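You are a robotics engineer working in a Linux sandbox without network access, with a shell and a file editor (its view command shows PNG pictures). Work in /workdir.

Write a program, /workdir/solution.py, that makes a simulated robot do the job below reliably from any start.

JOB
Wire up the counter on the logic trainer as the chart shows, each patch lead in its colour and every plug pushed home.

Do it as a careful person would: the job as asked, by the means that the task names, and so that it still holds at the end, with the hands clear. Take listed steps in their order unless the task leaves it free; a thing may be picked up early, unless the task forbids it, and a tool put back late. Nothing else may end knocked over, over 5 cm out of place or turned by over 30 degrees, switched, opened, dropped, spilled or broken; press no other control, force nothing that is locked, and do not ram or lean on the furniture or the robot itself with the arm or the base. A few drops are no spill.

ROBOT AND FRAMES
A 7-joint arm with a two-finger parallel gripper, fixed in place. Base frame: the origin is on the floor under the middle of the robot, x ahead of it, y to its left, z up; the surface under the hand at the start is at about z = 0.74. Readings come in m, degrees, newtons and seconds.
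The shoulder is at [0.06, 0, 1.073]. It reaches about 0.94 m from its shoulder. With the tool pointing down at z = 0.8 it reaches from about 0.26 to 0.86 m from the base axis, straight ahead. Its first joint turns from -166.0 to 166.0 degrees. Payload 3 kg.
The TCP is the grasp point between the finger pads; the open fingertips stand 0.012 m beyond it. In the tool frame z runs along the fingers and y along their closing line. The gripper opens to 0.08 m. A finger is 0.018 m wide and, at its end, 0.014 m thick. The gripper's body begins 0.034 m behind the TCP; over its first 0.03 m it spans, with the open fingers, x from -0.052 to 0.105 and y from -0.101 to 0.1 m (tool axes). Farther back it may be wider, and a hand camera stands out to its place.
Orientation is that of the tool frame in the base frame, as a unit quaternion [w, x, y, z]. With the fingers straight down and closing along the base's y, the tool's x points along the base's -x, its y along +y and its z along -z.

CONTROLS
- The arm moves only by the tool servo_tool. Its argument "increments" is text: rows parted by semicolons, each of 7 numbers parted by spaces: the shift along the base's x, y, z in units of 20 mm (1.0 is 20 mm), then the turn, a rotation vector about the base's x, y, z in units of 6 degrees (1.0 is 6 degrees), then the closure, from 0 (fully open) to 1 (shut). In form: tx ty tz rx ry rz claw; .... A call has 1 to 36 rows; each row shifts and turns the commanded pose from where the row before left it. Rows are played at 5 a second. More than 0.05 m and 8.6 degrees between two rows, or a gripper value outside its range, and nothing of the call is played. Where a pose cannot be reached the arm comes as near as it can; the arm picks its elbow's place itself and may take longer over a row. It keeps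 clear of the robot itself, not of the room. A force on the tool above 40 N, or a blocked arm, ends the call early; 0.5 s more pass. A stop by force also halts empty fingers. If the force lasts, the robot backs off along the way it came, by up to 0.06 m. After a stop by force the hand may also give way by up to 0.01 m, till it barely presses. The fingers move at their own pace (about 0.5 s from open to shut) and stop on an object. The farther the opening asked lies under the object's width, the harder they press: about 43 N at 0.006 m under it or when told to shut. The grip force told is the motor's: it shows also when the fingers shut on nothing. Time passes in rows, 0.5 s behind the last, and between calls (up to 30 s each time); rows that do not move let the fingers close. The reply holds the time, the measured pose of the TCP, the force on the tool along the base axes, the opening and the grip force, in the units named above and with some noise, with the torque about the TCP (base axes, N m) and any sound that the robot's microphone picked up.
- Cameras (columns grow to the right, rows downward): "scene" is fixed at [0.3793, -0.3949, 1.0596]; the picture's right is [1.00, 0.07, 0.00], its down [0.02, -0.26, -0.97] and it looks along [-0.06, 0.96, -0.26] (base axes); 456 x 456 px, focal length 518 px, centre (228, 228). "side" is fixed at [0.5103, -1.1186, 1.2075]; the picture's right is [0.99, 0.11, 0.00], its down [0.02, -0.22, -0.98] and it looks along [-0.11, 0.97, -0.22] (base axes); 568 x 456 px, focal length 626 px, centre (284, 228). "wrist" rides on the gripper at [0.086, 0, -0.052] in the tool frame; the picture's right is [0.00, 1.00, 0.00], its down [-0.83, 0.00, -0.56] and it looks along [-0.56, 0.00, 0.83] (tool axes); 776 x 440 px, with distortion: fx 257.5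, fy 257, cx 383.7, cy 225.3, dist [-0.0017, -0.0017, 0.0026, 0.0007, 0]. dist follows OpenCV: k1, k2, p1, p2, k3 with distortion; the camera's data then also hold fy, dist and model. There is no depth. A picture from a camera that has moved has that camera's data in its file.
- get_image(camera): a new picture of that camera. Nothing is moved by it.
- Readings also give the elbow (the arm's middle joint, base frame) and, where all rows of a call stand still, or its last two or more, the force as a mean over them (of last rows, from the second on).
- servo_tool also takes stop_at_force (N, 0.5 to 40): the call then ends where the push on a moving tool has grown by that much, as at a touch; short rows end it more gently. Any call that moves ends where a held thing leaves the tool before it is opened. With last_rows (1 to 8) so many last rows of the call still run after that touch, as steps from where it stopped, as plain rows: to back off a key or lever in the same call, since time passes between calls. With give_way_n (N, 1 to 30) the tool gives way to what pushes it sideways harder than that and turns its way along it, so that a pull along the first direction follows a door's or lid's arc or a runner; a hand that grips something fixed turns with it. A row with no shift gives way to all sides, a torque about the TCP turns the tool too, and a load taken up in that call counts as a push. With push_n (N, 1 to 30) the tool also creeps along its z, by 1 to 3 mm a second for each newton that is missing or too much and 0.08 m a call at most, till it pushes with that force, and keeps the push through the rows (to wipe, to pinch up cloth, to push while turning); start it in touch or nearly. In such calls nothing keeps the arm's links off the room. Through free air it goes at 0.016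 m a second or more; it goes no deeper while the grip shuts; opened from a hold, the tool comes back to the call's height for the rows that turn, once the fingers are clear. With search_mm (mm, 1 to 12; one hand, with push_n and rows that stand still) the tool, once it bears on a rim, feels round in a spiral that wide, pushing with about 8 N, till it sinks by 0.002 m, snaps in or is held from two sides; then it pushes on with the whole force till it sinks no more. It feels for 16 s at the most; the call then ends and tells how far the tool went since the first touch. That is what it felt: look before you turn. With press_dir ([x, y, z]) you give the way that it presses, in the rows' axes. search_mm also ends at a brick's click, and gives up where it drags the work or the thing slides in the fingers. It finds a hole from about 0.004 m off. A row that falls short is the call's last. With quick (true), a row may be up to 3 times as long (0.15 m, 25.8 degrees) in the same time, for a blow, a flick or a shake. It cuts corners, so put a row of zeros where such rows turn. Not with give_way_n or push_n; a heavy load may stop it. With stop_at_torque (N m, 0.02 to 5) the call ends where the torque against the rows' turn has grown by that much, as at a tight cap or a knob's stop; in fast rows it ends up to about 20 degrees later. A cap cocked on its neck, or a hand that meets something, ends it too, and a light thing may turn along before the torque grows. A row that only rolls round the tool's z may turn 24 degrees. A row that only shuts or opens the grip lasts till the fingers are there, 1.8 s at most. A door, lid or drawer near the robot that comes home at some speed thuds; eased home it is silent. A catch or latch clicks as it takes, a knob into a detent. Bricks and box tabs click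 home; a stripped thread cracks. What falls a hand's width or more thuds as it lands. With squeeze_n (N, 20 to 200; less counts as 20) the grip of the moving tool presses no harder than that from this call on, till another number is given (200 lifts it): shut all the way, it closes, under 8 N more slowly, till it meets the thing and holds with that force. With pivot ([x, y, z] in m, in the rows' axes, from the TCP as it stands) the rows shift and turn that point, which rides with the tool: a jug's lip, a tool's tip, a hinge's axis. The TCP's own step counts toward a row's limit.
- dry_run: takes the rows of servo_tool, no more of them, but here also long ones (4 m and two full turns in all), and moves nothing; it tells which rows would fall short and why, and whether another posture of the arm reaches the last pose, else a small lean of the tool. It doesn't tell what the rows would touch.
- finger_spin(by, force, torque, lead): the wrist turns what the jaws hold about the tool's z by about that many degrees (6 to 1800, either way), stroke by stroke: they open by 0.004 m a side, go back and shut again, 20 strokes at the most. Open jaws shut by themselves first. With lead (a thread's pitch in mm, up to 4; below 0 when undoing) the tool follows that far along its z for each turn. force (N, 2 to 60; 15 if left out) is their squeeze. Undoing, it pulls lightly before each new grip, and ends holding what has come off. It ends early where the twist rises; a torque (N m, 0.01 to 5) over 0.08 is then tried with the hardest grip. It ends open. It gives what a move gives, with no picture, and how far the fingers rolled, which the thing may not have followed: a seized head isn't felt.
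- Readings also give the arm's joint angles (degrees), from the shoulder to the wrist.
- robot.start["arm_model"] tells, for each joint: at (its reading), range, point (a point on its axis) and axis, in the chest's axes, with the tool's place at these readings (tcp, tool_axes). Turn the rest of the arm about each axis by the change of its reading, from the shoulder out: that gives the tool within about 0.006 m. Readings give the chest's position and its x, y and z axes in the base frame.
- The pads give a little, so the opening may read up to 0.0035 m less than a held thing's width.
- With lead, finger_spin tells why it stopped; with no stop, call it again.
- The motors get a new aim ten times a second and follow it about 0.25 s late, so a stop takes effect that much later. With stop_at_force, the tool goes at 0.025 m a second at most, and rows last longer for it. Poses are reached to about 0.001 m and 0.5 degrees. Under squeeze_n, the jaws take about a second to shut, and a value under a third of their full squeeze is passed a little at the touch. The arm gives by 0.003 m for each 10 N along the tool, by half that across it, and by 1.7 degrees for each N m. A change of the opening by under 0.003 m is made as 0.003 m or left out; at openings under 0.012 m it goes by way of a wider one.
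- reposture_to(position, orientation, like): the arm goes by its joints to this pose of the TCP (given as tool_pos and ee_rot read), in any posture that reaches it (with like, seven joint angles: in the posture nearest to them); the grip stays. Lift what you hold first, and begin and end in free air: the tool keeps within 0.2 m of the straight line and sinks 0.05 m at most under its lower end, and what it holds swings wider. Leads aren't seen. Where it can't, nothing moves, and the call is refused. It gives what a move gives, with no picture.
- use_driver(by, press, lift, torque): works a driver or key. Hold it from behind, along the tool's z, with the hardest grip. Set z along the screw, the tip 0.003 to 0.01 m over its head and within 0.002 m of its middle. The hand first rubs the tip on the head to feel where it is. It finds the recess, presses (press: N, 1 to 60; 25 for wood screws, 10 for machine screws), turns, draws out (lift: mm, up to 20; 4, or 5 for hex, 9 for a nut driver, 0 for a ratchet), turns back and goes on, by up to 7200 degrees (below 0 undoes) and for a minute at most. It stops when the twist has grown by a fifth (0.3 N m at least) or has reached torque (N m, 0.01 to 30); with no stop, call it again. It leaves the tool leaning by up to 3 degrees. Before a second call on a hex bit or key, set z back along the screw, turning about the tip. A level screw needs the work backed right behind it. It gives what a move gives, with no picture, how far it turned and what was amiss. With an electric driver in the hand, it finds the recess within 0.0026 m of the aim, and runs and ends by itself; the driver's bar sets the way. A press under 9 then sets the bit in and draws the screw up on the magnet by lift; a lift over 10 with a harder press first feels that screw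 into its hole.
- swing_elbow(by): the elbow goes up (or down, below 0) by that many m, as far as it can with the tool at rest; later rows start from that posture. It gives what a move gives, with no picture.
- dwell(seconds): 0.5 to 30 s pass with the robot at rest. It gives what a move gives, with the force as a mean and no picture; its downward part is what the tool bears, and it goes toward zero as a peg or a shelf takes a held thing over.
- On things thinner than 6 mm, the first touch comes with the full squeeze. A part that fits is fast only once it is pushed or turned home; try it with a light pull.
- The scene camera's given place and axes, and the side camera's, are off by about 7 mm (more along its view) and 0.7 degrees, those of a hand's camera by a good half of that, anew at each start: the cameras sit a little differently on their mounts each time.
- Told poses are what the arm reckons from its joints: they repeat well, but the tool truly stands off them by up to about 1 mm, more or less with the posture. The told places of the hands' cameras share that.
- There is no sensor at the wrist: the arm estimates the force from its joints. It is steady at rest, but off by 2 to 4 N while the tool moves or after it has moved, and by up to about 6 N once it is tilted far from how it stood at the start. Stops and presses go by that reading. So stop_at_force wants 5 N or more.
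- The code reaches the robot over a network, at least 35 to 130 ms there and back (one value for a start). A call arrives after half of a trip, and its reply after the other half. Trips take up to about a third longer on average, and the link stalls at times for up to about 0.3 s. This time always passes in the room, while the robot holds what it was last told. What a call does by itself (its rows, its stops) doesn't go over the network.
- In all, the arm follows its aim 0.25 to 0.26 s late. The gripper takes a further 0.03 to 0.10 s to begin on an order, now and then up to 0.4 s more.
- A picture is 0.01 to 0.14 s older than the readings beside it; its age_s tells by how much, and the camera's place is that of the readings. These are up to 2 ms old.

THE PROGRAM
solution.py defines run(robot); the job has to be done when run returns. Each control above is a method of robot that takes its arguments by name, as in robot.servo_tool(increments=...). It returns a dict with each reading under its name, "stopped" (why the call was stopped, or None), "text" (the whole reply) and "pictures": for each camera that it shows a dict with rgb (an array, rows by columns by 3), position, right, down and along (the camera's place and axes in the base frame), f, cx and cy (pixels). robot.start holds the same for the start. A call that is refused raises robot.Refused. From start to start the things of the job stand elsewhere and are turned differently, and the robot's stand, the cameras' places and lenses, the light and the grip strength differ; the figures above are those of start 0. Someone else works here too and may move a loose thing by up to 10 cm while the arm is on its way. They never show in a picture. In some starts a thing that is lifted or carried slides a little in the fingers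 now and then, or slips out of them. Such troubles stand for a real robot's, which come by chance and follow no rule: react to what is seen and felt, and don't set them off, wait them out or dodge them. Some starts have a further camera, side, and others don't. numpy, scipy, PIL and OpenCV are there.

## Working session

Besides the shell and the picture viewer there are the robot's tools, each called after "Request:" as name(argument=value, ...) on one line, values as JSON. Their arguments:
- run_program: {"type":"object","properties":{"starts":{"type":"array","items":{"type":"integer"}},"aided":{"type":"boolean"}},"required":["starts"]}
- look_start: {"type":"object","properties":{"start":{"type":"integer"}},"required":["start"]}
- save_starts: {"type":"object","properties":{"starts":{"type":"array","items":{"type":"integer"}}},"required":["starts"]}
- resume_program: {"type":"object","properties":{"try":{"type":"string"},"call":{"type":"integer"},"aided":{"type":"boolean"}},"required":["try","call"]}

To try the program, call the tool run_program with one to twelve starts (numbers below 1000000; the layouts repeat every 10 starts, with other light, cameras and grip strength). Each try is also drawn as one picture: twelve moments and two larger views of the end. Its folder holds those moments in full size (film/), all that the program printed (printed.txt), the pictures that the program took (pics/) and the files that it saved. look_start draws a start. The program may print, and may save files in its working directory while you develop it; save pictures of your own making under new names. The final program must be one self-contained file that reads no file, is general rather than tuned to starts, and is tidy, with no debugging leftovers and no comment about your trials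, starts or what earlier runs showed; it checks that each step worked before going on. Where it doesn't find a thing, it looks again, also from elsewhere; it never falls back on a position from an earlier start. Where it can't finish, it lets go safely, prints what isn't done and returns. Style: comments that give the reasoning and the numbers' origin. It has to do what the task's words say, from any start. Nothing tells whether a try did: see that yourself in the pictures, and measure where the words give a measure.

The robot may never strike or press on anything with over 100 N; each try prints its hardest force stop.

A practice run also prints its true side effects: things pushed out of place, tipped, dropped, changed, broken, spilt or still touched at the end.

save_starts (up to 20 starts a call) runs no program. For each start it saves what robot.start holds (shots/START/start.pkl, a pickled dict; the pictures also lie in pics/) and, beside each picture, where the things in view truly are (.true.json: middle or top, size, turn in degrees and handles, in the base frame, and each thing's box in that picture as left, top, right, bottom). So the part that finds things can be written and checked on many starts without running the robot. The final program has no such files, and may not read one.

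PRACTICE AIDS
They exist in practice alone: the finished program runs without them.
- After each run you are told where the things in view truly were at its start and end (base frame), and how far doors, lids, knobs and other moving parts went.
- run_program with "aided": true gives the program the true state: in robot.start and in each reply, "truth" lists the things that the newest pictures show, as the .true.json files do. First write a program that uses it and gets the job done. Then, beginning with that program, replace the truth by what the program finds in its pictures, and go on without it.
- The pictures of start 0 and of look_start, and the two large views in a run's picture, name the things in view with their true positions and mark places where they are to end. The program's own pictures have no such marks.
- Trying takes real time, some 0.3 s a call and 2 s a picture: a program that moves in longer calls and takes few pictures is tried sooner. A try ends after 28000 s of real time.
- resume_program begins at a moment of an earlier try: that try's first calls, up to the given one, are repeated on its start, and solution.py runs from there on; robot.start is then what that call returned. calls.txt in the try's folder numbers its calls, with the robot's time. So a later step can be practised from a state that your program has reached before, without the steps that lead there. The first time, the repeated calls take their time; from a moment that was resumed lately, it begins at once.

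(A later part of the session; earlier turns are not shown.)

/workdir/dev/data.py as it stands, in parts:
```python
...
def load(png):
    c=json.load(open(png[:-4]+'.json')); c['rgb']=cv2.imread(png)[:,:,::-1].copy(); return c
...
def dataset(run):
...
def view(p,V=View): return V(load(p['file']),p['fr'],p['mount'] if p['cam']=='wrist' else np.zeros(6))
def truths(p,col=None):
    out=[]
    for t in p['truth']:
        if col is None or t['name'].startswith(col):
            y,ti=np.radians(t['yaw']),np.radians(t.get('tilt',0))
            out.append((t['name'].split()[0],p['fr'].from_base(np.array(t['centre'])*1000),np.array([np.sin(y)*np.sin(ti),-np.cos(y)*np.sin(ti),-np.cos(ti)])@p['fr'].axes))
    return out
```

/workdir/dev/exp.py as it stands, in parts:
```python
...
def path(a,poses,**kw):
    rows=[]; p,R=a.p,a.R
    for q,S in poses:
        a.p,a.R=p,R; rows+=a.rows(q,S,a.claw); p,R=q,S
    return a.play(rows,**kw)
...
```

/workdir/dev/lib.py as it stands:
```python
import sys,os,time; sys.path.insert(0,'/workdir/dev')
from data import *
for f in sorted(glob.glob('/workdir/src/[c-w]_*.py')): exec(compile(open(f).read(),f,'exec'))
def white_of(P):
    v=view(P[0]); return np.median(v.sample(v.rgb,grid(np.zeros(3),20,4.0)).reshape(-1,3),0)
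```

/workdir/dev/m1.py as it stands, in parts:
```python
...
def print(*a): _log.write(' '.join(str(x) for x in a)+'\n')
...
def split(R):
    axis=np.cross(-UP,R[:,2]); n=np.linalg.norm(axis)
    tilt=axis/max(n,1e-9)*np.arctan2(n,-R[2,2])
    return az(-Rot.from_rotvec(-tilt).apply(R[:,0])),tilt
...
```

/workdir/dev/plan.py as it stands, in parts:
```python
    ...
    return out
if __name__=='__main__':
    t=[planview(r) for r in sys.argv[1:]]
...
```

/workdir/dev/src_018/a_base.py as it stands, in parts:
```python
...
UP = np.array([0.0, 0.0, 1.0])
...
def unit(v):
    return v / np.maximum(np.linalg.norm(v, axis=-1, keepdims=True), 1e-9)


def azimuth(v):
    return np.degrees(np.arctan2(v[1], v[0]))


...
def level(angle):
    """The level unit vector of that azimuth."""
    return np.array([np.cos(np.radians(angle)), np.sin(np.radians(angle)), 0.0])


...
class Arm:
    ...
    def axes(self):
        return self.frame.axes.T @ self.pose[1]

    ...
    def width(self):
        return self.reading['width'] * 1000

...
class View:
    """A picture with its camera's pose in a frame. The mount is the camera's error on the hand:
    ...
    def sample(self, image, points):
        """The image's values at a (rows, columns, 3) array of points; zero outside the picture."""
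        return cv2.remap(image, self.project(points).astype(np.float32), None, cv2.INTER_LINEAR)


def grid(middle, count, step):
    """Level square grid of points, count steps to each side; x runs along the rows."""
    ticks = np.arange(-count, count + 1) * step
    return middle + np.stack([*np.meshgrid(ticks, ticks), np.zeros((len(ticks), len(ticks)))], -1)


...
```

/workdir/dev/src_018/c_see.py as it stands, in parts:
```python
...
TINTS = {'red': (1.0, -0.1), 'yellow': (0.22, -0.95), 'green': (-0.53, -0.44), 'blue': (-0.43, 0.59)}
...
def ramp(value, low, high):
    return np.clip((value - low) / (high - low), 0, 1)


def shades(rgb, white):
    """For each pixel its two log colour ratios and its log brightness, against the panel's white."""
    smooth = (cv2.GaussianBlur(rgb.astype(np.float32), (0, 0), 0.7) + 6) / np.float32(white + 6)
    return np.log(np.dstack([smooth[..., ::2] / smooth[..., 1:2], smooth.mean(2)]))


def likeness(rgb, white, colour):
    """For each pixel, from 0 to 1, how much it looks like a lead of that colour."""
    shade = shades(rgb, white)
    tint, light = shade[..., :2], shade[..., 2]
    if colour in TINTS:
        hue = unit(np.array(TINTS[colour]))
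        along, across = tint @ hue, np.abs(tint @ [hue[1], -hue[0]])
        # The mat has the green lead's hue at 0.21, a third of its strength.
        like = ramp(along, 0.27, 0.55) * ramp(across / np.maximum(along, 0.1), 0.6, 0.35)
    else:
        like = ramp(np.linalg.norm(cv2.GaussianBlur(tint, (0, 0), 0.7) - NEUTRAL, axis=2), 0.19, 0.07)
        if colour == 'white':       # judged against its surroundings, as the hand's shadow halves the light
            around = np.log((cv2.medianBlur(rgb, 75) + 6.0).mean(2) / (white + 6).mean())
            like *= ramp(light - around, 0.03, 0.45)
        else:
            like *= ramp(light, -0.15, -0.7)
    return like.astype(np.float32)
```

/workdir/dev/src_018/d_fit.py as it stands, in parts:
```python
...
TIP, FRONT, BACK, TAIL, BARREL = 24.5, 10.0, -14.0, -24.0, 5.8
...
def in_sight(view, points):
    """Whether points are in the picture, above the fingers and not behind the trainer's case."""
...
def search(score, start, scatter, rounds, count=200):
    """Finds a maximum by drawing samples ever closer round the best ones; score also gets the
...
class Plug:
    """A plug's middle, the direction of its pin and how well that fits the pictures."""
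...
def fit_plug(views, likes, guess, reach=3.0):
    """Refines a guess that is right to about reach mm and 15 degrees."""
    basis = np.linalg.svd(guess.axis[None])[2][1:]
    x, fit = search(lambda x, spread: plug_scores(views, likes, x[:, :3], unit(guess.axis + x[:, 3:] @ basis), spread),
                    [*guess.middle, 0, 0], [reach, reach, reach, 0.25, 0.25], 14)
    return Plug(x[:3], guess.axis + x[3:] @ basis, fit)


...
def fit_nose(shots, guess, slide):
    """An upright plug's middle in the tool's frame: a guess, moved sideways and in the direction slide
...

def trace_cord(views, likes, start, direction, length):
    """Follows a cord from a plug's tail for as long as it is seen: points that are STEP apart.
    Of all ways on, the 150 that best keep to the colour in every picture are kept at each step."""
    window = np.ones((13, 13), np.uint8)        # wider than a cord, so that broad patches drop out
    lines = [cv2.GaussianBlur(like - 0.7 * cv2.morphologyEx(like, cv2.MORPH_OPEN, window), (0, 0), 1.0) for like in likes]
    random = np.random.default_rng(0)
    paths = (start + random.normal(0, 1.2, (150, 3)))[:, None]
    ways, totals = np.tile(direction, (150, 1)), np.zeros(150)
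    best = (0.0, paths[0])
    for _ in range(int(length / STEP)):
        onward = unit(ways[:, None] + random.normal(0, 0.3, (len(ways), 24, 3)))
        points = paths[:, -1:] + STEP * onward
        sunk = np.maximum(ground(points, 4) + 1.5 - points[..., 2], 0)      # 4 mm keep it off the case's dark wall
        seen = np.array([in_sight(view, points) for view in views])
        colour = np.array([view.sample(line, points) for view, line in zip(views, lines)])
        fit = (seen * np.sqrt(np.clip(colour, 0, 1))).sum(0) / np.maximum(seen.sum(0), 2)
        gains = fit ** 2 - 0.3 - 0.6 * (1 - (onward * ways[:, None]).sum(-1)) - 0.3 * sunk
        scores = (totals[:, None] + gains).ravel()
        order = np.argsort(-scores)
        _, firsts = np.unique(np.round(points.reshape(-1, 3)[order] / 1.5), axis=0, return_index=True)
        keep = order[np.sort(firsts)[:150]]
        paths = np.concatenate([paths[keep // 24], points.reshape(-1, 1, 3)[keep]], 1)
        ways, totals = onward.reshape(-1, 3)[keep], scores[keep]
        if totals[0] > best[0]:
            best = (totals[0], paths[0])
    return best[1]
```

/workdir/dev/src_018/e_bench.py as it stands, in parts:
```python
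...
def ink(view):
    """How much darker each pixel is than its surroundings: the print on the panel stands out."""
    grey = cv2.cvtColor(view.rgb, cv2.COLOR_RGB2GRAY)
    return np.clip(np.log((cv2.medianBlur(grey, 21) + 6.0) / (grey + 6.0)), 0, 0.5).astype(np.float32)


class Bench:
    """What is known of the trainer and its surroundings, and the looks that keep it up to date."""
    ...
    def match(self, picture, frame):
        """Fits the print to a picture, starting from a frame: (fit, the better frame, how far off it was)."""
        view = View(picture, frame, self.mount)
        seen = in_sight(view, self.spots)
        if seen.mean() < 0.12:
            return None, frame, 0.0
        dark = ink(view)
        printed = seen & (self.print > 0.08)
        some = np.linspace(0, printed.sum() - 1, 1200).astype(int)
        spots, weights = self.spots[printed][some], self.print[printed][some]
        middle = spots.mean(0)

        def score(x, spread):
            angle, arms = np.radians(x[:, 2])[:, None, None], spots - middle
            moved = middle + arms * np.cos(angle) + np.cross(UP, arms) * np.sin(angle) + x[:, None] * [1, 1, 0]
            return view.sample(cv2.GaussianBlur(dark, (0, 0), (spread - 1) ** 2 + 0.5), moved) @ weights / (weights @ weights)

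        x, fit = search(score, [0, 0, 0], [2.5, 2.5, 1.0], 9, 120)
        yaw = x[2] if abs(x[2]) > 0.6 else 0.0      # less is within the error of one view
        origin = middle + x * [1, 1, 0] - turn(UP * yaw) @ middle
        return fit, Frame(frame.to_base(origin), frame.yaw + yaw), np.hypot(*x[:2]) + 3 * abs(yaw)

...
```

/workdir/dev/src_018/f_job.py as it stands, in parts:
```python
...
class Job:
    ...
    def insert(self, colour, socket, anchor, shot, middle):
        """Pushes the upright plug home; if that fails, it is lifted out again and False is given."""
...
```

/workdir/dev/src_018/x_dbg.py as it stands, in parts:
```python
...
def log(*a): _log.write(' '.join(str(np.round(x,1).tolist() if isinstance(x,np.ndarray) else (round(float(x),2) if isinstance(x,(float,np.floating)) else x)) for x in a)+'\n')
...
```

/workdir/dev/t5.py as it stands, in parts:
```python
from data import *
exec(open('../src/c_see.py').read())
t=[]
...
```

```bash
cd /workdir; cat > dev/t27.py <<'E'
import sys; sys.path.insert(0,'/workdir/dev')
from lib import *
class A: pass
def bench_of(P):
    k=[p['tag'][1] for p in P].index('find'); first=P[k-5:k]
    b=Bench.__new__(Bench); b.arm=A(); b.mount=P[0]['mount']; fr=P[0]['fr']
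    views=[View(load(p['file']),fr,b.mount) for p in first]
    b.spots = grid(np.zeros(3), 136, 1.0)[55:-55]
    seen = np.array([in_sight(view, b.spots) for view in views])
    b.print = (seen * [view.sample(ink(view), b.spots) for view in views]).sum(0) / np.maximum(seen.sum(0), 1)
    return b,k
if __name__=='__main__':
  out=[]
  for s in range(40,46):
    P=dataset(f'/workdir/runs/018_start{s}'); b,k=bench_of(P)
    for p in P[k:]:
        if p['cam']!='wrist': continue
        pic=load(p['file']); v=View(pic,p['fr'],b.mount); seen=in_sight(v,b.spots)
        if seen.mean()<.12: out.append((s,p['n'],p['tag'][1],seen.mean(),0,0,0,0,p['place'])); continue
        fit,fr,off=b.match(pic,p['fr'])
        pr=seen&(b.print>.08); w=b.print[pr]; sp=b.spots[pr]; some=np.linspace(0,len(w)-1,1200).astype(int); w=w[some]; sp=sp[some]
        f0=v.sample(cv2.GaussianBlur(ink(v),(0,0),.59),sp[None])[0]@w/(w@w)
        out.append((s,p['n'],p['tag'][1],seen.mean(),pr.sum()/(b.print>.08).sum(),f0,fit,off,p['place']))
  pickle.dump(out,open('/workdir/dev/match18.pkl','wb'))
  for o in out:
    if o[7]>3 or 0<o[6]<.55: print('%d %d %-8s seen %.2f print %.2f f0 %.2f fit %.2f off %.1f'%o[:8],np.round(o[8]))
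  for t in sorted({o[2] for o in out}): print(t,np.round(np.percentile([o[3] for o in out if o[2]==t],[0,5,25,50,100]),2),np.round(np.percentile([o[4] for o in out if o[2]==t],[0,5,25,50,100]),2))
E
time python3 dev/t27.py
```

```text
40 29 find     seen 0.13 print 0.16 f0 0.61 fit 0.57 off 9.8 [-111. -219.  150.]
40 31 near     seen 0.18 print 0.24 f0 0.41 fit 1.01 off 9.4 [-119. -192.  111.]
40 517 find     seen 0.17 print 0.22 f0 0.82 fit 0.80 off 33.3 [-121. -210.  149.]
40 519 near     seen 0.38 print 0.42 f0 0.23 fit 0.47 off 28.4 [-122. -160.  111.]
41 225 find     seen 0.68 print 0.67 f0 0.29 fit 0.43 off 23.3 [-289. -147.  166.]
41 834 in       seen 0.43 print 0.36 f0 0.50 fit 0.50 off 0.0 [-56. -19.  31.]
41 837 open     seen 0.44 print 0.37 f0 0.52 fit 0.53 off 0.1 [-56. -19.  32.]
42 264 in       seen 0.57 print 0.54 f0 0.42 fit 0.43 off 0.2 [-13.  44.  28.]
42 267 open     seen 0.57 print 0.54 f0 0.43 fit 0.44 off 0.1 [-13.  43.  28.]
42 528 in       seen 0.44 print 0.36 f0 0.53 fit 0.55 off 0.2 [-57. -20.  32.]
43 117 find     seen 0.13 print 0.14 f0 0.58 fit 0.63 off 19.7 [  -1. -217.  150.]
43 120 find     seen 0.38 print 0.41 f0 0.36 fit 0.78 off 20.2 [ -57. -193.  165.]
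43 459 in       seen 0.27 print 0.22 f0 0.47 fit 0.47 off 0.5 [121. -53.  31.]
43 462 open     seen 0.27 print 0.22 f0 0.48 fit 0.48 off 0.2 [121. -53.  31.]
43 566 find     seen 0.96 print 0.96 f0 0.26 fit 0.32 off 26.6 [-179.    1.  165.]
43 658 find     seen 0.76 print 0.79 f0 0.25 fit 0.32 off 7.5 [-257.    3.  166.]
43 891 find     seen 0.98 print 0.97 f0 0.32 fit 0.81 off 27.3 [-168.    1.  166.]
44 29 find     seen 0.12 print 0.14 f0 0.66 fit 0.56 off 13.9 [ -95. -225.  149.]
44 31 near     seen 0.73 print 0.74 f0 0.30 fit 0.91 off 14.5 [ -86. -140.  111.]
44 470 find     seen 1.00 print 1.00 f0 0.20 fit 0.84 off 31.2 [161. -19. 165.]
44 1078 find     seen 0.65 print 0.63 f0 0.31 fit 0.36 off 22.9 [ -85. -160.  165.]
44 1436 find     seen 0.95 print 0.94 f0 0.32 fit 0.35 off 17.4 [-213.  -10.  165.]
45 368 open     seen 0.29 print 0.24 f0 0.48 fit 0.55 off 0.6 [120. -53.  30.]
45 374 find     seen 1.00 print 0.99 f0 0.24 fit 0.40 off 20.3 [163.  -3. 166.]
45 380 near     seen 0.32 print 0.28 f0 0.44 fit 0.47 off 0.5 [174.  20. 111.]
45 382 near     seen 0.17 print 0.13 f0 0.52 fit 0.53 off 0.3 [216.  -3.  55.]
45 413 in       seen 0.57 print 0.53 f0 0.53 fit 0.54 off 0.2 [-14.  12.  32.]
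45 416 open     seen 0.58 print 0.54 f0 0.54 fit 0.54 off 0.1 [-14.  12.  33.]
45 531 find     seen 0.16 print 0.20 f0 0.68 fit 0.82 off 9.6 [ 246. -212.  150.]
45 533 near     seen 0.16 print 0.19 f0 0.57 fit 0.71 off 16.9 [ 191. -196.  112.]
45 541 find     seen 0.28 print 0.29 f0 0.53 fit 0.84 off 24.1 [ 292. -211.  165.]
45 545 near     seen 0.12 print 0.15 f0 0.61 fit 0.75 off 29.2 [ 189. -190.  111.]
45 551 fetch    seen 1.00 print 1.00 f0 0.41 fit 0.82 off 25.2 [-220. -141.  220.]
45 553 fetch    seen 1.00 print 1.00 f0 0.53 fit 0.84 off 26.4 [   0. -138.  220.]
45 563 fetch    seen 0.17 print 0.22 f0 0.71 fit 0.77 off 12.0 [ 183. -232.  165.]
45 565 fetch    seen 0.34 print 0.37 f0 0.59 fit 0.81 off 9.4 [ 293. -202.  165.]
45 764 find     seen 0.17 print 0.22 f0 0.64 fit 0.77 off 13.6 [-162. -214.  150.]
45 779 before   seen 0.18 print 0.26 f0 0.22 fit 0.99 off 17.2 [-187.   14.   70.]
45 798 in       seen 0.43 print 0.35 f0 0.50 fit 0.52 off 0.4 [-57. -19.  32.]
45 801 open     seen 0.43 print 0.35 f0 0.51 fit 0.51 off 0.1 [-57. -20.  32.]
45 844 upright  seen 0.43 print 0.46 f0 0.24 fit 0.65 off 13.8 [ -85. -101.   76.]
45 989 fetch    seen 0.53 print 0.54 f0 0.65 fit 0.76 off 3.5 [ 325. -163.  164.]
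45 994 find     seen 0.40 print 0.44 f0 0.57 fit 0.85 off 4.2 [ 215. -192.  165.]
before [0.17 0.17 0.18 0.19 0.26] [0.18 0.2  0.22 0.25 0.28]
check [1. 1. 1. 1. 1.] [1. 1. 1. 1. 1.]
fetch [0.   0.74 0.99 1.   1.  ] [0.   0.76 0.99 1.   1.  ]
find [0.   0.28 0.77 0.96 1.  ] [0.   0.29 0.78 0.96 1.  ]
hover [0.21 0.23 0.51 0.63 0.78] [0.26 0.29 0.49 0.63 0.77]
in [0.07 0.1  0.33 0.43 0.71] [0.   0.   0.33 0.4  0.68]
near [0.   0.   0.1  0.29 1.  ] [0.   0.   0.   0.34 1.  ]
open [0.06 0.09 0.33 0.43 0.66] [0.   0.   0.33 0.38 0.63]
touch [0.13 0.16 0.45 0.58 0.78] [0.16 0.2  0.43 0.57 0.75]
upright [0.25 0.26 0.27 0.33 0.44] [0.31 0.32 0.34 0.35 0.47]
real	3m31.919s
user	2m51.245s
sys	0m40.880s
```

```bash
cd /workdir; cat > dev/t28.py <<'E'
import sys; sys.path.insert(0,'/workdir/dev')
from lib import *
col=sys.argv[1]
def lk(rgb,white,lo,hi):
    tint=shades(rgb,white)[...,:2]; hue=unit(np.array(TINTS[col]))
    along, across = tint @ hue, np.abs(tint @ [hue[1], -hue[0]])
    return (ramp(along, lo, hi) * ramp(across / np.maximum(along, 0.1), 0.6, 0.35)).astype(np.float32)
R=eval(sys.argv[2]); res=[]
for run in sorted(glob.glob('/workdir/runs/01[78]*')):
    P=dataset(run); w=white_of([w for w in P if w['cam']=='wrist' and abs(w['place'][2]-280)<8 and abs(w['place'][0])<40]); n=0
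    for i,p in enumerate(P[:-1]):
        if p['tag']==(col,'near') and P[i+1]['tag']==(col,'near') and p['place'][2]>P[i+1]['place'][2] and n<3:
            t=truths(P[i+1],col)
            if not t: continue
            c,m,a=min(t,key=lambda t:np.linalg.norm(t[1][:2]-P[i+1]['place'][:2])); n+=1
            row=[]
            for grp in (P[i:i+2],P[i-3:i]):
              vs=[view(q) for q in grp]
              for lo,hi in R:
                L=[lk(v.rgb,w,lo,hi) for v in vs]; pl=max((fit_plug(vs,L,Plug(m,level(az)*np.hypot(*a[:2])+UP*a[2])) for az in (azimuth(a),)),key=lambda p:p.fit)
                row+= [pl.fit,np.linalg.norm((pl.middle-m)[:2])]
            res.append(row)
res=np.array(res); print(len(res))
for q in (0,10,50,90): print(q,np.round(np.percentile(res,q,axis=0),2))
E
(python3 dev/t28.py yellow '[(.27,.55),(.35,.7),(.45,.8)]' > /tmp/y.txt &  python3 dev/t28.py red '[(.27,.55),(.35,.7),(.45,.8)]' >/tmp/r.txt; wait); cat /tmp/y.txt /tmp/r.txt
```

```text
33
0 [0.21 0.16 0.19 0.22 0.18 0.34 0.23 0.03 0.22 0.1  0.21 0.18]
10 [0.56 0.58 0.64 0.32 0.69 0.46 0.37 0.24 0.43 0.48 0.47 0.55]
50 [0.66 1.3  0.82 1.03 0.92 1.02 0.63 1.36 0.8  1.24 0.89 1.36]
90 [0.8  2.41 0.92 2.6  0.98 2.9  0.73 3.49 0.88 2.98 0.95 3.41]
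29
0 [0.3  0.07 0.45 0.08 0.5  0.27 0.45 0.17 0.47 0.08 0.47 0.05]
10 [0.89 0.5  0.96 0.43 0.99 0.37 0.48 0.38 0.48 0.38 0.49 0.32]
50 [0.97 0.99 1.   0.99 1.   0.9  0.92 0.88 0.95 0.93 0.95 1.1 ]
90 [0.99 1.97 1.01 2.03 1.01 2.09 0.98 2.23 1.   2.2  1.   2.26]
```

```bash
cd /workdir; python3 dev/t25.py; cat > dev/t29.py <<'E'
import sys; sys.path.insert(0,'/workdir/dev')
from lib import *
def pin_swing(view, shade, place, axes, middle):
    rim = place + axes @ (middle + [BARREL, 0, FRONT])
    ray = unit(rim - view.place)
    onward = unit(axes[:, 2] - ray * (ray @ axes[:, 2]))
    lengths, asides = np.arange(1, 14, 0.25), np.r_[-4:-2.9:0.5, 3:4.1:0.5, -1.5:1.6:0.5]
    strip = view.sample(shade * np.float32([2, 2, 1]), rim + lengths[:, None, None] * onward + np.outer(asides, axes[:, 1]))
    left, right, pin = np.split(strip, [3, 6], axis=1)
    change = np.min([np.linalg.norm(pin - side.mean(1, keepdims=True), axis=2) for side in (left, right)], 0).mean(1)
    noise = np.percentile(change, 25)
    shown = lengths[np.cumsum(ramp(change, noise, max(np.median(change[:7]), noise + 0.02)) - 0.45).argmax()]
    angles = np.arccos(ray @ axes[:, 2]) + np.radians(np.arange(-30, 31))
    return np.interp(shown, (TIP - FRONT - 1.8) * np.sin(angles) + 1.8 - BARREL * np.cos(angles), np.arange(-30, 31))
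D=pickle.load(open('/workdir/dev/ins18.pkl','rb'))
tilt=lambda t: -1 if t is None else np.degrees(np.arccos(min(1,t[1][2])))
res=[]
for dd in D:
    q=dd['shots'][1]; v=view(q); t=dd['tr'][1]; g=np.array([-3,0,20.]) if t is None else t[0]
    m=fit_nose([(v,q['place'],q['axes'])],g,UP)
    res.append((tilt(t),dd['run'],dd['col'],q['n'],pin_swing(v,shades(v.rgb,dd['white']),q['place'],q['axes'],m)))
for x in sorted(res)[::-1]:
    if x[0]>2.5 or abs(x[4]+4.5)>3: print('t%.0f %s %s %d  %.1f'%x)
print(np.percentile([x[4] for x in res if x[0]<2.5],[2,5,16,50,84,95,98]))
E
python3 dev/t29.py
```

```text
t18 41 251  one -20.8  three -20.8
t15 45 844  one 8.3  three 1.6
t10 41 400  one -12.6  three -11.5
t7 41 542  one -10.5  three -9.4
t6 44 91  one -0.9  three -0.9
t5 42 470  one -10.9  three -8.8
t3 42 340  one -6.4  three 24.6
t3 45 313  one -1.8  three 15.3
t3 45 902  one -1.5  three -13.0
t2 42 429  one -5.1  three 30.0
t2 40 551  one -4.6  three -6.8
t2 41 739  one -12.5  three -6.2
t2 41 823  one -7.1  three 30.0
t1 42 518  one -7.3  three 30.0
t1 45 609  one -4.9  three 30.0
t1 41 315  one -6.2  three -6.2
t1 44 626  one -4.5  three -0.2
t1 43 448  one -4.2  three 20.4
t1 40 492  one -4.2  three -4.2
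t1 41 635  one -6.7  three -6.7
t1 44 410  one -5.4  three 21.3
t1 40 51  one -4.2  three 19.1
t1 41 92  one -6.7  three -3.5
t1 42 294  one -6.1  three 19.3
t1 43 298  one -4.2  three -10.5
t1 41 592  one -10.4  three 14.3
t1 45 786  one -4.5  three 2.0
t1 40 92  one -7.6  three -4.4
t1 42 252  one -5.7  three 30.0
t1 42 51  one 24.3  three 24.3
t1 43 691  one -4.6  three 30.0
t0 40 404  one 30.0  three 30.0
t0 44 673  one -4.7  three -4.7
t0 44 450  one -5.0  three 19.3
t0 44 538  one -5.2  three 15.3
t0 42 383  one -4.5  three -4.5
t0 41 180  one -6.2  three -3.0
t0 41 866  one -4.0  three -0.8
t0 45 400  one -4.1  three 21.6
t0 45 445  one 11.4  three 30.0
t0 42 560  one -4.7  three -4.7
t0 40 592  one -4.4  three 4.3
t0 45 92  one 7.8  three 30.0
t0 45 500  one 10.4  three 26.1
t0 43 51  one 16.3  three 16.3
t0 43 494  one -5.3  three 2.3
t0 45 354  one -4.1  three 19.2
t0 43 92  one 16.3  three 15.1
t0 41 682  one -7.5  three -12.7
t0 44 1228  one -4.9  three -4.9
t0 44 51  one -6.4  three 26.0
t-1 40 139  one -5.3  three 17.8
t-1 40 180  one -4.9  three -4.9
t-1 41 139  one -5.9  three -14.2
t-1 42 139  one -6.7  three -9.8
t-1 42 180  one -7.3  three -5.2
t-1 43 186  one -6.1  three -6.1
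t-1 43 227  one -5.1  three -4.0
t-1 44 296  one -5.8  three 15.7
t-1 45 200  one -5.0  three -7.1
[-9.57027827 -7.47168211 -6.32715077 -4.54500198 -3.34688129 15.04106373
 21.8900792 ] [-13.75004385 -10.35731281  -5.75466892  15.16380366  30.
  30.          30.        ]
t18 41 red 251  -21.4
t15 45 black 844  7.8
t10 41 red 400  -14.1
t7 41 red 542  -11.0
t6 44 green 91  -1.5
t5 42 white 470  -12.4
t3 42 yellow 340  -6.9
t3 45 red 313  -1.3
t3 45 black 902  -1.0
t2 41 white 739  -13.0
t2 41 black 823  -7.6
t1 42 black 518  -7.9
t1 41 red 315  -8.9
t1 41 yellow 592  -12.0
t1 42 green 92  5.3
t1 40 green 92  -8.1
t1 42 green 51  25.0
t0 40 yellow 404  30.0
t0 45 yellow 445  10.8
t0 45 green 92  8.4
t0 45 yellow 500  9.8
t0 43 green 51  15.6
t0 43 green 92  15.7
t0 41 white 682  -8.1
[-11.04489939  -8.12438262  -6.71447263  -5.10758932  -3.42151523
  14.38100487  22.20449736]
```

```bash
cd /workdir; grep -E '^## (=====|gripped|pull |back|rose)' runs/019_start42/log.txt | sed 's/## //; s/, /,/g; s/ \[\]//' | awk '{ if ($1=="=====") printf "\n%s %s: ", $2,$3; else if ($1=="pull") {split($4,a,","); gsub(/\]/,"",a[3]); printf "%s/%s%s ", $3,a[3],$5} else printf "<%s> ", $0 }'; echo; for s in 40 41 42 43 44 45; do grep -E 'pushed .*snap' runs/018_start$s/log.txt | awk '{printf "%s ", $2}'; echo; done
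```

```text
black OUT: <gripped 10.9 [-111.4,-56.0,28.6] [-3.5,1.1,3.1]> 28.64/-2.8 29.64/-6.7 35.94/-2.0 39.84/1.8pop <back popsnap 27.44> <rose 144.34 [-0.6,-0.4,1.0] popsnap> 
black CLEAR: <gripped 10.9 [-58.8,-18.3,28.1] [-1.8,-0.8,1.7]> 28.14/-6.0 32.34/-3.6 37.24/0.3pop <back popsnap 25.04> <rose 141.24 [-0.4,-0.7,1.6] popsnap> 
white SLOW: <gripped 10.9 [-111.9,44.5,27.5] [-0.5,-1.0,1.9]> 27.54/-5.1 30.44/-7.0 37.34/-1.3 39.34/0.8pop <back popsnap 24.94> <rose 139.34 [-0.0,0.4,0.7] popsnap> 
white CLK: <gripped 10.9 [-59.0,45.6,28.6] [0.3,-0.6,0.7]> 28.74/-6.3 32.34/-6.6 37.44/-2.9 40.84/0.6pop <back popsnap 25.94> <rose 141.84 [-1.2,-1.7,0.8] popsnap> 
yellow 2: <gripped 3.2 [90.0,-54.0,48.3] [-1.5,-0.1,4.1]> 49.44/-1.4 50.94/-7.2 54.24/-7.8 60.54/1.5pop <back popsnap 47.44> <rose 167.24 [-1.9,-0.9,0.3] popsnap> 
yellow Q2: <gripped 11.2 [-13.6,11.3,30.1] [-1.5,-0.1,6.6]> 30.24/0.6 31.14/-7.1 37.74/0.9 41.04/0.2pop <back popsnap 30.14> <rose 146.54 [-1.0,-0.2,0.7] popsnap> 
red 1: <gripped 10.9 [119.1,-54.6,28.5] [-1.2,0.2,0.3]> 28.64/-7.9 31.24/-11.3 37.74/0.6 40.94/3.2pop <back popsnap 25.14> <rose 142.14 [-0.1,-1.2,0.1] popsnap> 
red Q1: <gripped 11.5 [-14.6,44.8,27.6] [-0.9,-1.1,2.3]> 27.74/-4.4 29.64/-7.8 39.04/1.2pop <back popsnap 21.74> <rose 135.04 [-0.7,-0.4,0.5] popsnap> 
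blue Q8: <gripped 10.9 [-14.3,-55.7,29.2] [-1.7,-0.5,2.3]> 29.24/-2.7 30.44/-7.2 36.54/-1.3 40.34/0.1pop <back popsnap 26.14> <rose 143.74 [-0.7,-0.8,1.1] popsnap> 
blue 8: <gripped 11.2 [30.3,-55.6,28.0] [-0.1,-1.9,1.5]> 28.04/-8.8 29.94/-11.7 33.14/-12.2 35.84/-11.5 38.64/-13.5 45.84/-10.6 48.44/-13.1 52.04/-14.2 <rose 148.24 [-0.9,-0.7,-0.5] > 
green Q4: <gripped 10.9 [-14.2,-21.7,28.8] [-2.1,-1.6,2.5]> 28.84/-3.8 29.94/-8.7 36.84/-3.4 40.34/1.4pop <back popsnap 25.34> <rose 142.74 [-1.0,-0.1,0.7] popsnap> 
green 4: <gripped 2.4 [60.0,-56.3,53.3] [-0.9,-0.8,2.8]> 54.64/-2.0 56.24/-7.8 57.84/-10.0 65.24/2.3pop <back popsnap 47.74> <rose 167.54 [-1.6,-2.5,0.2] popsnap> 
24 24 24 24 29 24 29 24 29 29 24 24 
24 24 24 12 24 24 29 24 24 24 24 
24 24 24 24 29 24 24 24 24 24 12 24 
24 24 24 12 12 24 24 24 24 24 24 
12 29 24 12 24 12 24 29 29 24 
24 24 24 24 24 24 29 29 29 24 
```

```bash
cd /workdir; cat > dev/rise.py <<'E'
import re,sys,glob,numpy as np
R=[]
for f in sorted(glob.glob(f'/workdir/runs/{sys.argv[1]}*/log.txt')):
    L=[l.strip() for l in open(f)]
    for i,l in enumerate(L):
        if l.startswith('## ====='): cur=l[9:]
        if l.startswith('## in') and 'snap' in l:
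            g=lambda x:[eval(v) for v in re.search(r'(\[.*?\]).*?F (\[.*?\])',x).groups()]
            a=[x for x in L[i-8:i] if re.match(r'\d+ serv',x)][-1]; b=[x for x in L[i:i+12] if re.match(r'\d+ serv',x)][:2]
            (p0,f0),(p1,f1),(p2,f2)=g(a),g(b[0]),g(b[1])
            R.append((round(p1[2]-p0[2],1),f0[2],f1[2],round(p2[2]-p1[2],1),f2[2],f.split('/')[-2],cur))
for r in sorted(R)[::-1][:12]: print(*r)
print(len(R),np.percentile([r[0] for r in R],[5,50,95]),np.percentile([r[2] for r in R],[5,50,95]))
E
python3 dev/rise.py 018;  python3 dev/rise.py 017
```

```text
0.6 24.1 4.8 0.0 3.3 018_start42 blue Q8 1
0.5 23.6 3.4 -0.3 -0.9 018_start41 green Q4 1
0.5 22.6 5.0 0.1 -1.7 018_start44 yellow 2 1
0.5 12.2 2.8 0.0 1.7 018_start41 blue Q8 1
0.3 24.5 4.8 -0.2 0.9 018_start44 black CLEAR 0
0.3 22.8 4.3 -0.1 2.7 018_start42 blue 8 0
0.3 22.3 6.6 -0.1 1.8 018_start41 blue 8 0
0.2 35.2 8.6 0.3 -0.8 018_start44 black OUT 0
0.2 23.0 2.9 0.0 1.6 018_start42 green Q4 1
0.1 28.1 7.6 0.1 1.4 018_start45 black CLEAR 0
0.1 24.0 7.0 -2.0 2.5 018_start41 yellow Q2 0
0.1 23.6 3.0 -1.2 2.6 018_start42 green 4 0
69 [-0.16  0.    0.42] [-0.4  4.1  8. ]
1.3 23.2 6.4 -0.2 -0.3 017_start34 black OUT 0
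0.5 29.8 3.9 -0.2 1.2 017_start32 green Q4 0
0.4 25.5 4.6 0.1 0.4 017_start32 white CLK 1
0.3 27.8 7.3 -0.1 -0.2 017_start37 white SLOW 0
0.3 27.6 7.5 0.3 1.2 017_start31 blue 8 0
0.3 24.4 4.4 0.1 -0.1 017_start31 blue Q8 0
0.2 28.9 9.8 0.2 1.2 017_start31 black CLEAR 0
0.2 22.9 8.1 0.0 0.7 017_start31 red Q1 0
0.2 21.5 5.9 -0.1 0.8 017_start32 white SLOW 0
0.2 3.8 1.3 0.1 0.7 017_start31 white CLK 2
0.1 31.1 4.9 0.0 0.3 017_start36 green Q4 0
0.1 29.2 3.6 0.3 1.8 017_start35 blue 8 0
92 [-0.2  0.   0.3] [-0.245  3.7    7.5  ]
```

```bash
cd /workdir; cat > dev/fits.py <<'E'
import re,sys,glob,numpy as np,collections
R=collections.defaultdict(list)
for f in sorted(glob.glob(f'/workdir/runs/{sys.argv[1]}*/log.txt')):
    L=[l.strip() for l in open(f) if not re.match(r'\s+\d+ (serv|repo)',l) and 'track' not in l]
    for i,l in enumerate(L):
        if l.startswith('## grasp'):
            ps=[x for x in L[max(0,i-4):i] if x.startswith('plugs')][-2:]
            ok=not any('TROUBLE' in x for x in L[i:i+3])
            R[ps[-1].split()[1],ok].append([eval(x.split(' ',2)[2])[0][0] for x in ps])
for k,v in sorted(R.items()): print(k,len(v),'find',sorted(x[0] for x in v)[:6],'near',sorted(x[-1] for x in v)[:6])
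E
python3 dev/fits.py 018; python3 dev/fits.py 017
```

```text
('black', False) 4 find [0.73, 0.74, 0.74, 0.8] near [0.76, 0.77, 0.77, 0.82]
('black', True) 20 find [0.69, 0.74, 0.77, 0.77, 0.77, 0.79] near [0.83, 0.83, 0.85, 0.86, 0.86, 0.86]
('blue', True) 13 find [0.75, 0.92, 0.94, 0.95, 0.95, 0.96] near [0.85, 0.93, 0.97, 0.97, 0.98, 0.99]
('green', True) 13 find [0.66, 0.67, 0.7, 0.71, 0.71, 0.71] near [0.6, 0.67, 0.68, 0.68, 0.68, 0.74]
('red', False) 1 find [0.78] near [0.79]
('red', True) 14 find [0.65, 0.77, 0.83, 0.92, 0.92, 0.93] near [0.61, 0.68, 0.92, 0.93, 0.94, 0.94]
('white', False) 4 find [0.58, 0.59, 0.6, 0.96] near [0.53, 0.54, 0.58, 0.99]
('white', True) 11 find [0.86, 0.88, 0.89, 0.89, 0.92, 0.93] near [0.94, 0.95, 0.98, 0.99, 0.99, 0.99]
('yellow', True) 12 find [0.5, 0.57, 0.62, 0.63, 0.63, 0.63] near [0.58, 0.59, 0.62, 0.65, 0.67, 0.71]
('black', False) 7 find [0.83, 0.85, 0.86, 0.87, 0.91, 0.91] near [0.89, 0.91, 0.91, 0.92, 0.92, 0.92]
('black', True) 14 find [0.77, 0.8, 0.81, 0.81, 0.87, 0.87] near [0.63, 0.83, 0.85, 0.86, 0.87, 0.88]
('blue', True) 13 find [0.96, 0.96, 0.97, 0.98, 0.98, 0.98] near [0.98, 0.99, 1.0, 1.0, 1.0, 1.0]
('green', False) 1 find [0.55] near [0.52]
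('green', True) 22 find [0.53, 0.6, 0.63, 0.68, 0.68, 0.69] near [0.68, 0.71, 0.75, 0.78, 0.79, 0.8]
('red', True) 16 find [0.92, 0.94, 0.95, 0.96, 0.96, 0.96] near [0.96, 0.97, 0.97, 0.98, 0.98, 0.98]
('white', True) 24 find [0.53, 0.79, 0.85, 0.85, 0.87, 0.88] near [0.79, 0.84, 0.85, 0.86, 0.86, 0.91]
('yellow', True) 18 find [0.58, 0.61, 0.61, 0.64, 0.65, 0.67] near [0.64, 0.65, 0.65, 0.68, 0.71, 0.74]
```

```bash
cd /workdir; (python3 dev/t28.py green '[(.27,.55),(.31,.55),(.36,.6),(.4,.62)]' > /tmp/y.txt &  python3 dev/t28.py blue '[(.27,.55),(.33,.58),(.4,.62)]' >/tmp/r.txt; wait); cat /tmp/y.txt /tmp/r.txt
```

```text
37
0 [0.   0.24 0.   0.27 0.   0.17 0.   0.09 0.   0.24 0.   0.29 0.   0.14
 0.   0.08]
10 [0.58 0.59 0.64 0.41 0.75 0.34 0.8  0.29 0.4  0.51 0.43 0.42 0.46 0.52
 0.48 0.34]
50 [0.79 1.48 0.86 1.22 0.94 1.14 0.98 1.08 0.7  1.26 0.77 1.34 0.86 1.12
 0.91 1.07]
90 [0.88 2.85 0.94 2.73 0.99 2.15 1.   1.96 0.77 2.4  0.82 2.32 0.91 2.2
 0.95 2.28]
4
0 [1.   0.57 0.99 0.79 0.96 0.6  0.65 0.38 0.63 0.42 0.61 0.46]
10 [1.   0.57 0.99 0.79 0.96 0.69 0.66 0.38 0.64 0.44 0.61 0.48]
50 [1.01 0.84 1.   1.04 0.98 1.08 0.82 0.81 0.81 1.11 0.75 1.05]
90 [1.01 1.58 1.   1.69 0.98 1.68 0.97 5.3  0.98 5.02 0.96 4.7 ]
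```

```bash
cd /workdir; python3 - <<'E'
import re
def sub(f,a,b,n=1):
    s=open(f).read(); assert s.count(a)>=1,(f,a); assert n!=1 or s.count(a)==1,(f,a,s.count(a)); open(f,'w').write(s.replace(a,b))
sub('src/c_see.py',"""        # The mat has the green lead's hue at 0.21, a third of its strength.
        like = ramp(along, 0.27, 0.55) * ramp(across / np.maximum(along, 0.1), 0.6, 0.35)""",
"""        # The mat has the green lead's hue at 0.21, and blur spreads a bright colour over its ground;
        # this ramp puts the outline where a barrel has its true width.
        like = ramp(along, 0.37, 0.83 * (hue @ TINTS[colour])) * ramp(across / np.maximum(along, 0.1), 0.6, 0.35)""")
sub('src/e_bench.py',"        if seen.mean() < 0.12:\n","        if seen.mean() < np.linalg.norm(view.place) / 1300:     # from afar, a strip of the print fits anywhere\n")
sub('src/d_fit.py',"def trace_cord(",'''def pin_swing(shot, shade, middle):
    """How far a nearly upright plug's pin is swung towards the camera, to about 2 degrees. The barrel
    hides the pin's root, and what shows of the pin grows by 0.2 mm for each degree."""
    view, place, axes = shot
    rim = place + axes @ (middle + [BARREL, 0, FRONT])
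    ray = unit(rim - view.place)
    onward = unit(axes[:, 2] - ray * (ray @ axes[:, 2]))
    lengths, asides = np.arange(1, 14, 0.25), np.r_[-4:-2.9:0.5, 3:4.1:0.5, -1.5:1.6:0.5]
    strip = view.sample(shade * np.float32([2, 2, 1]), rim + lengths[:, None, None] * onward + np.outer(asides, axes[:, 1]))
    # The pin reaches as far as the strip's middle differs from the ground on both sides.
    left, right, pin = np.split(strip, [3, 6], axis=1)
    change = np.min([np.linalg.norm(pin - side.mean(1, keepdims=True), axis=2) for side in (left, right)], 0).mean(1)
    noise = np.percentile(change, 25)
    shown = lengths[np.cumsum(ramp(change, noise, max(np.median(change[:7]), noise + 0.02)) - 0.45).argmax()]
    swings = np.arange(-25, 26)
    angles = np.arccos(ray @ axes[:, 2]) + np.radians(swings)
    # The tip is a ball of 1.8 mm, and its last millimetre is too faint to show.
    return np.interp(shown + 1, (TIP - FRONT - 1.8) * np.sin(angles) + 1.8 - BARREL * np.cos(angles), swings)


def trace_cord(''')
E
python3 - <<'E'
s=open('/workdir/dev/t29.py').read()
a=s.index('def pin_swing'); b=s.index('D=pickle')
s=s[:a]+s[b:]
s=s.replace("pin_swing(v,shades(v.rgb,dd['white']),q['place'],q['axes'],m)","pin_swing((v,q['place'],q['axes']),shades(v.rgb,dd['white']),m)").replace('x[4]+4.5','x[4]')
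open('/workdir/dev/t29.py','w').write(s)
E
python3 dev/t29.py
```

```text
t18 41 red 251  -17.2
t15 45 black 844  12.5
t10 41 red 400  -9.9
t7 41 red 542  -6.7
t6 44 green 91  2.9
t5 42 white 470  -8.2
t3 42 yellow 340  -2.7
t3 45 red 313  3.1
t3 45 black 902  3.4
t2 41 white 739  -8.9
t2 41 black 823  -3.3
t1 42 black 518  -3.6
t1 41 red 315  -4.6
t1 41 yellow 592  -7.8
t1 42 green 92  9.8
t1 40 green 92  -3.9
t1 42 green 51  25.0
t0 40 yellow 404  25.0
t0 45 yellow 445  15.7
t0 45 green 92  13.2
t0 45 yellow 500  14.6
t0 43 green 51  20.8
t0 43 green 92  21.0
t0 41 white 682  -3.9
[-6.84505252 -3.88806348 -2.44871366 -0.82754583  0.92076244 19.55078783
 23.79653489]
```

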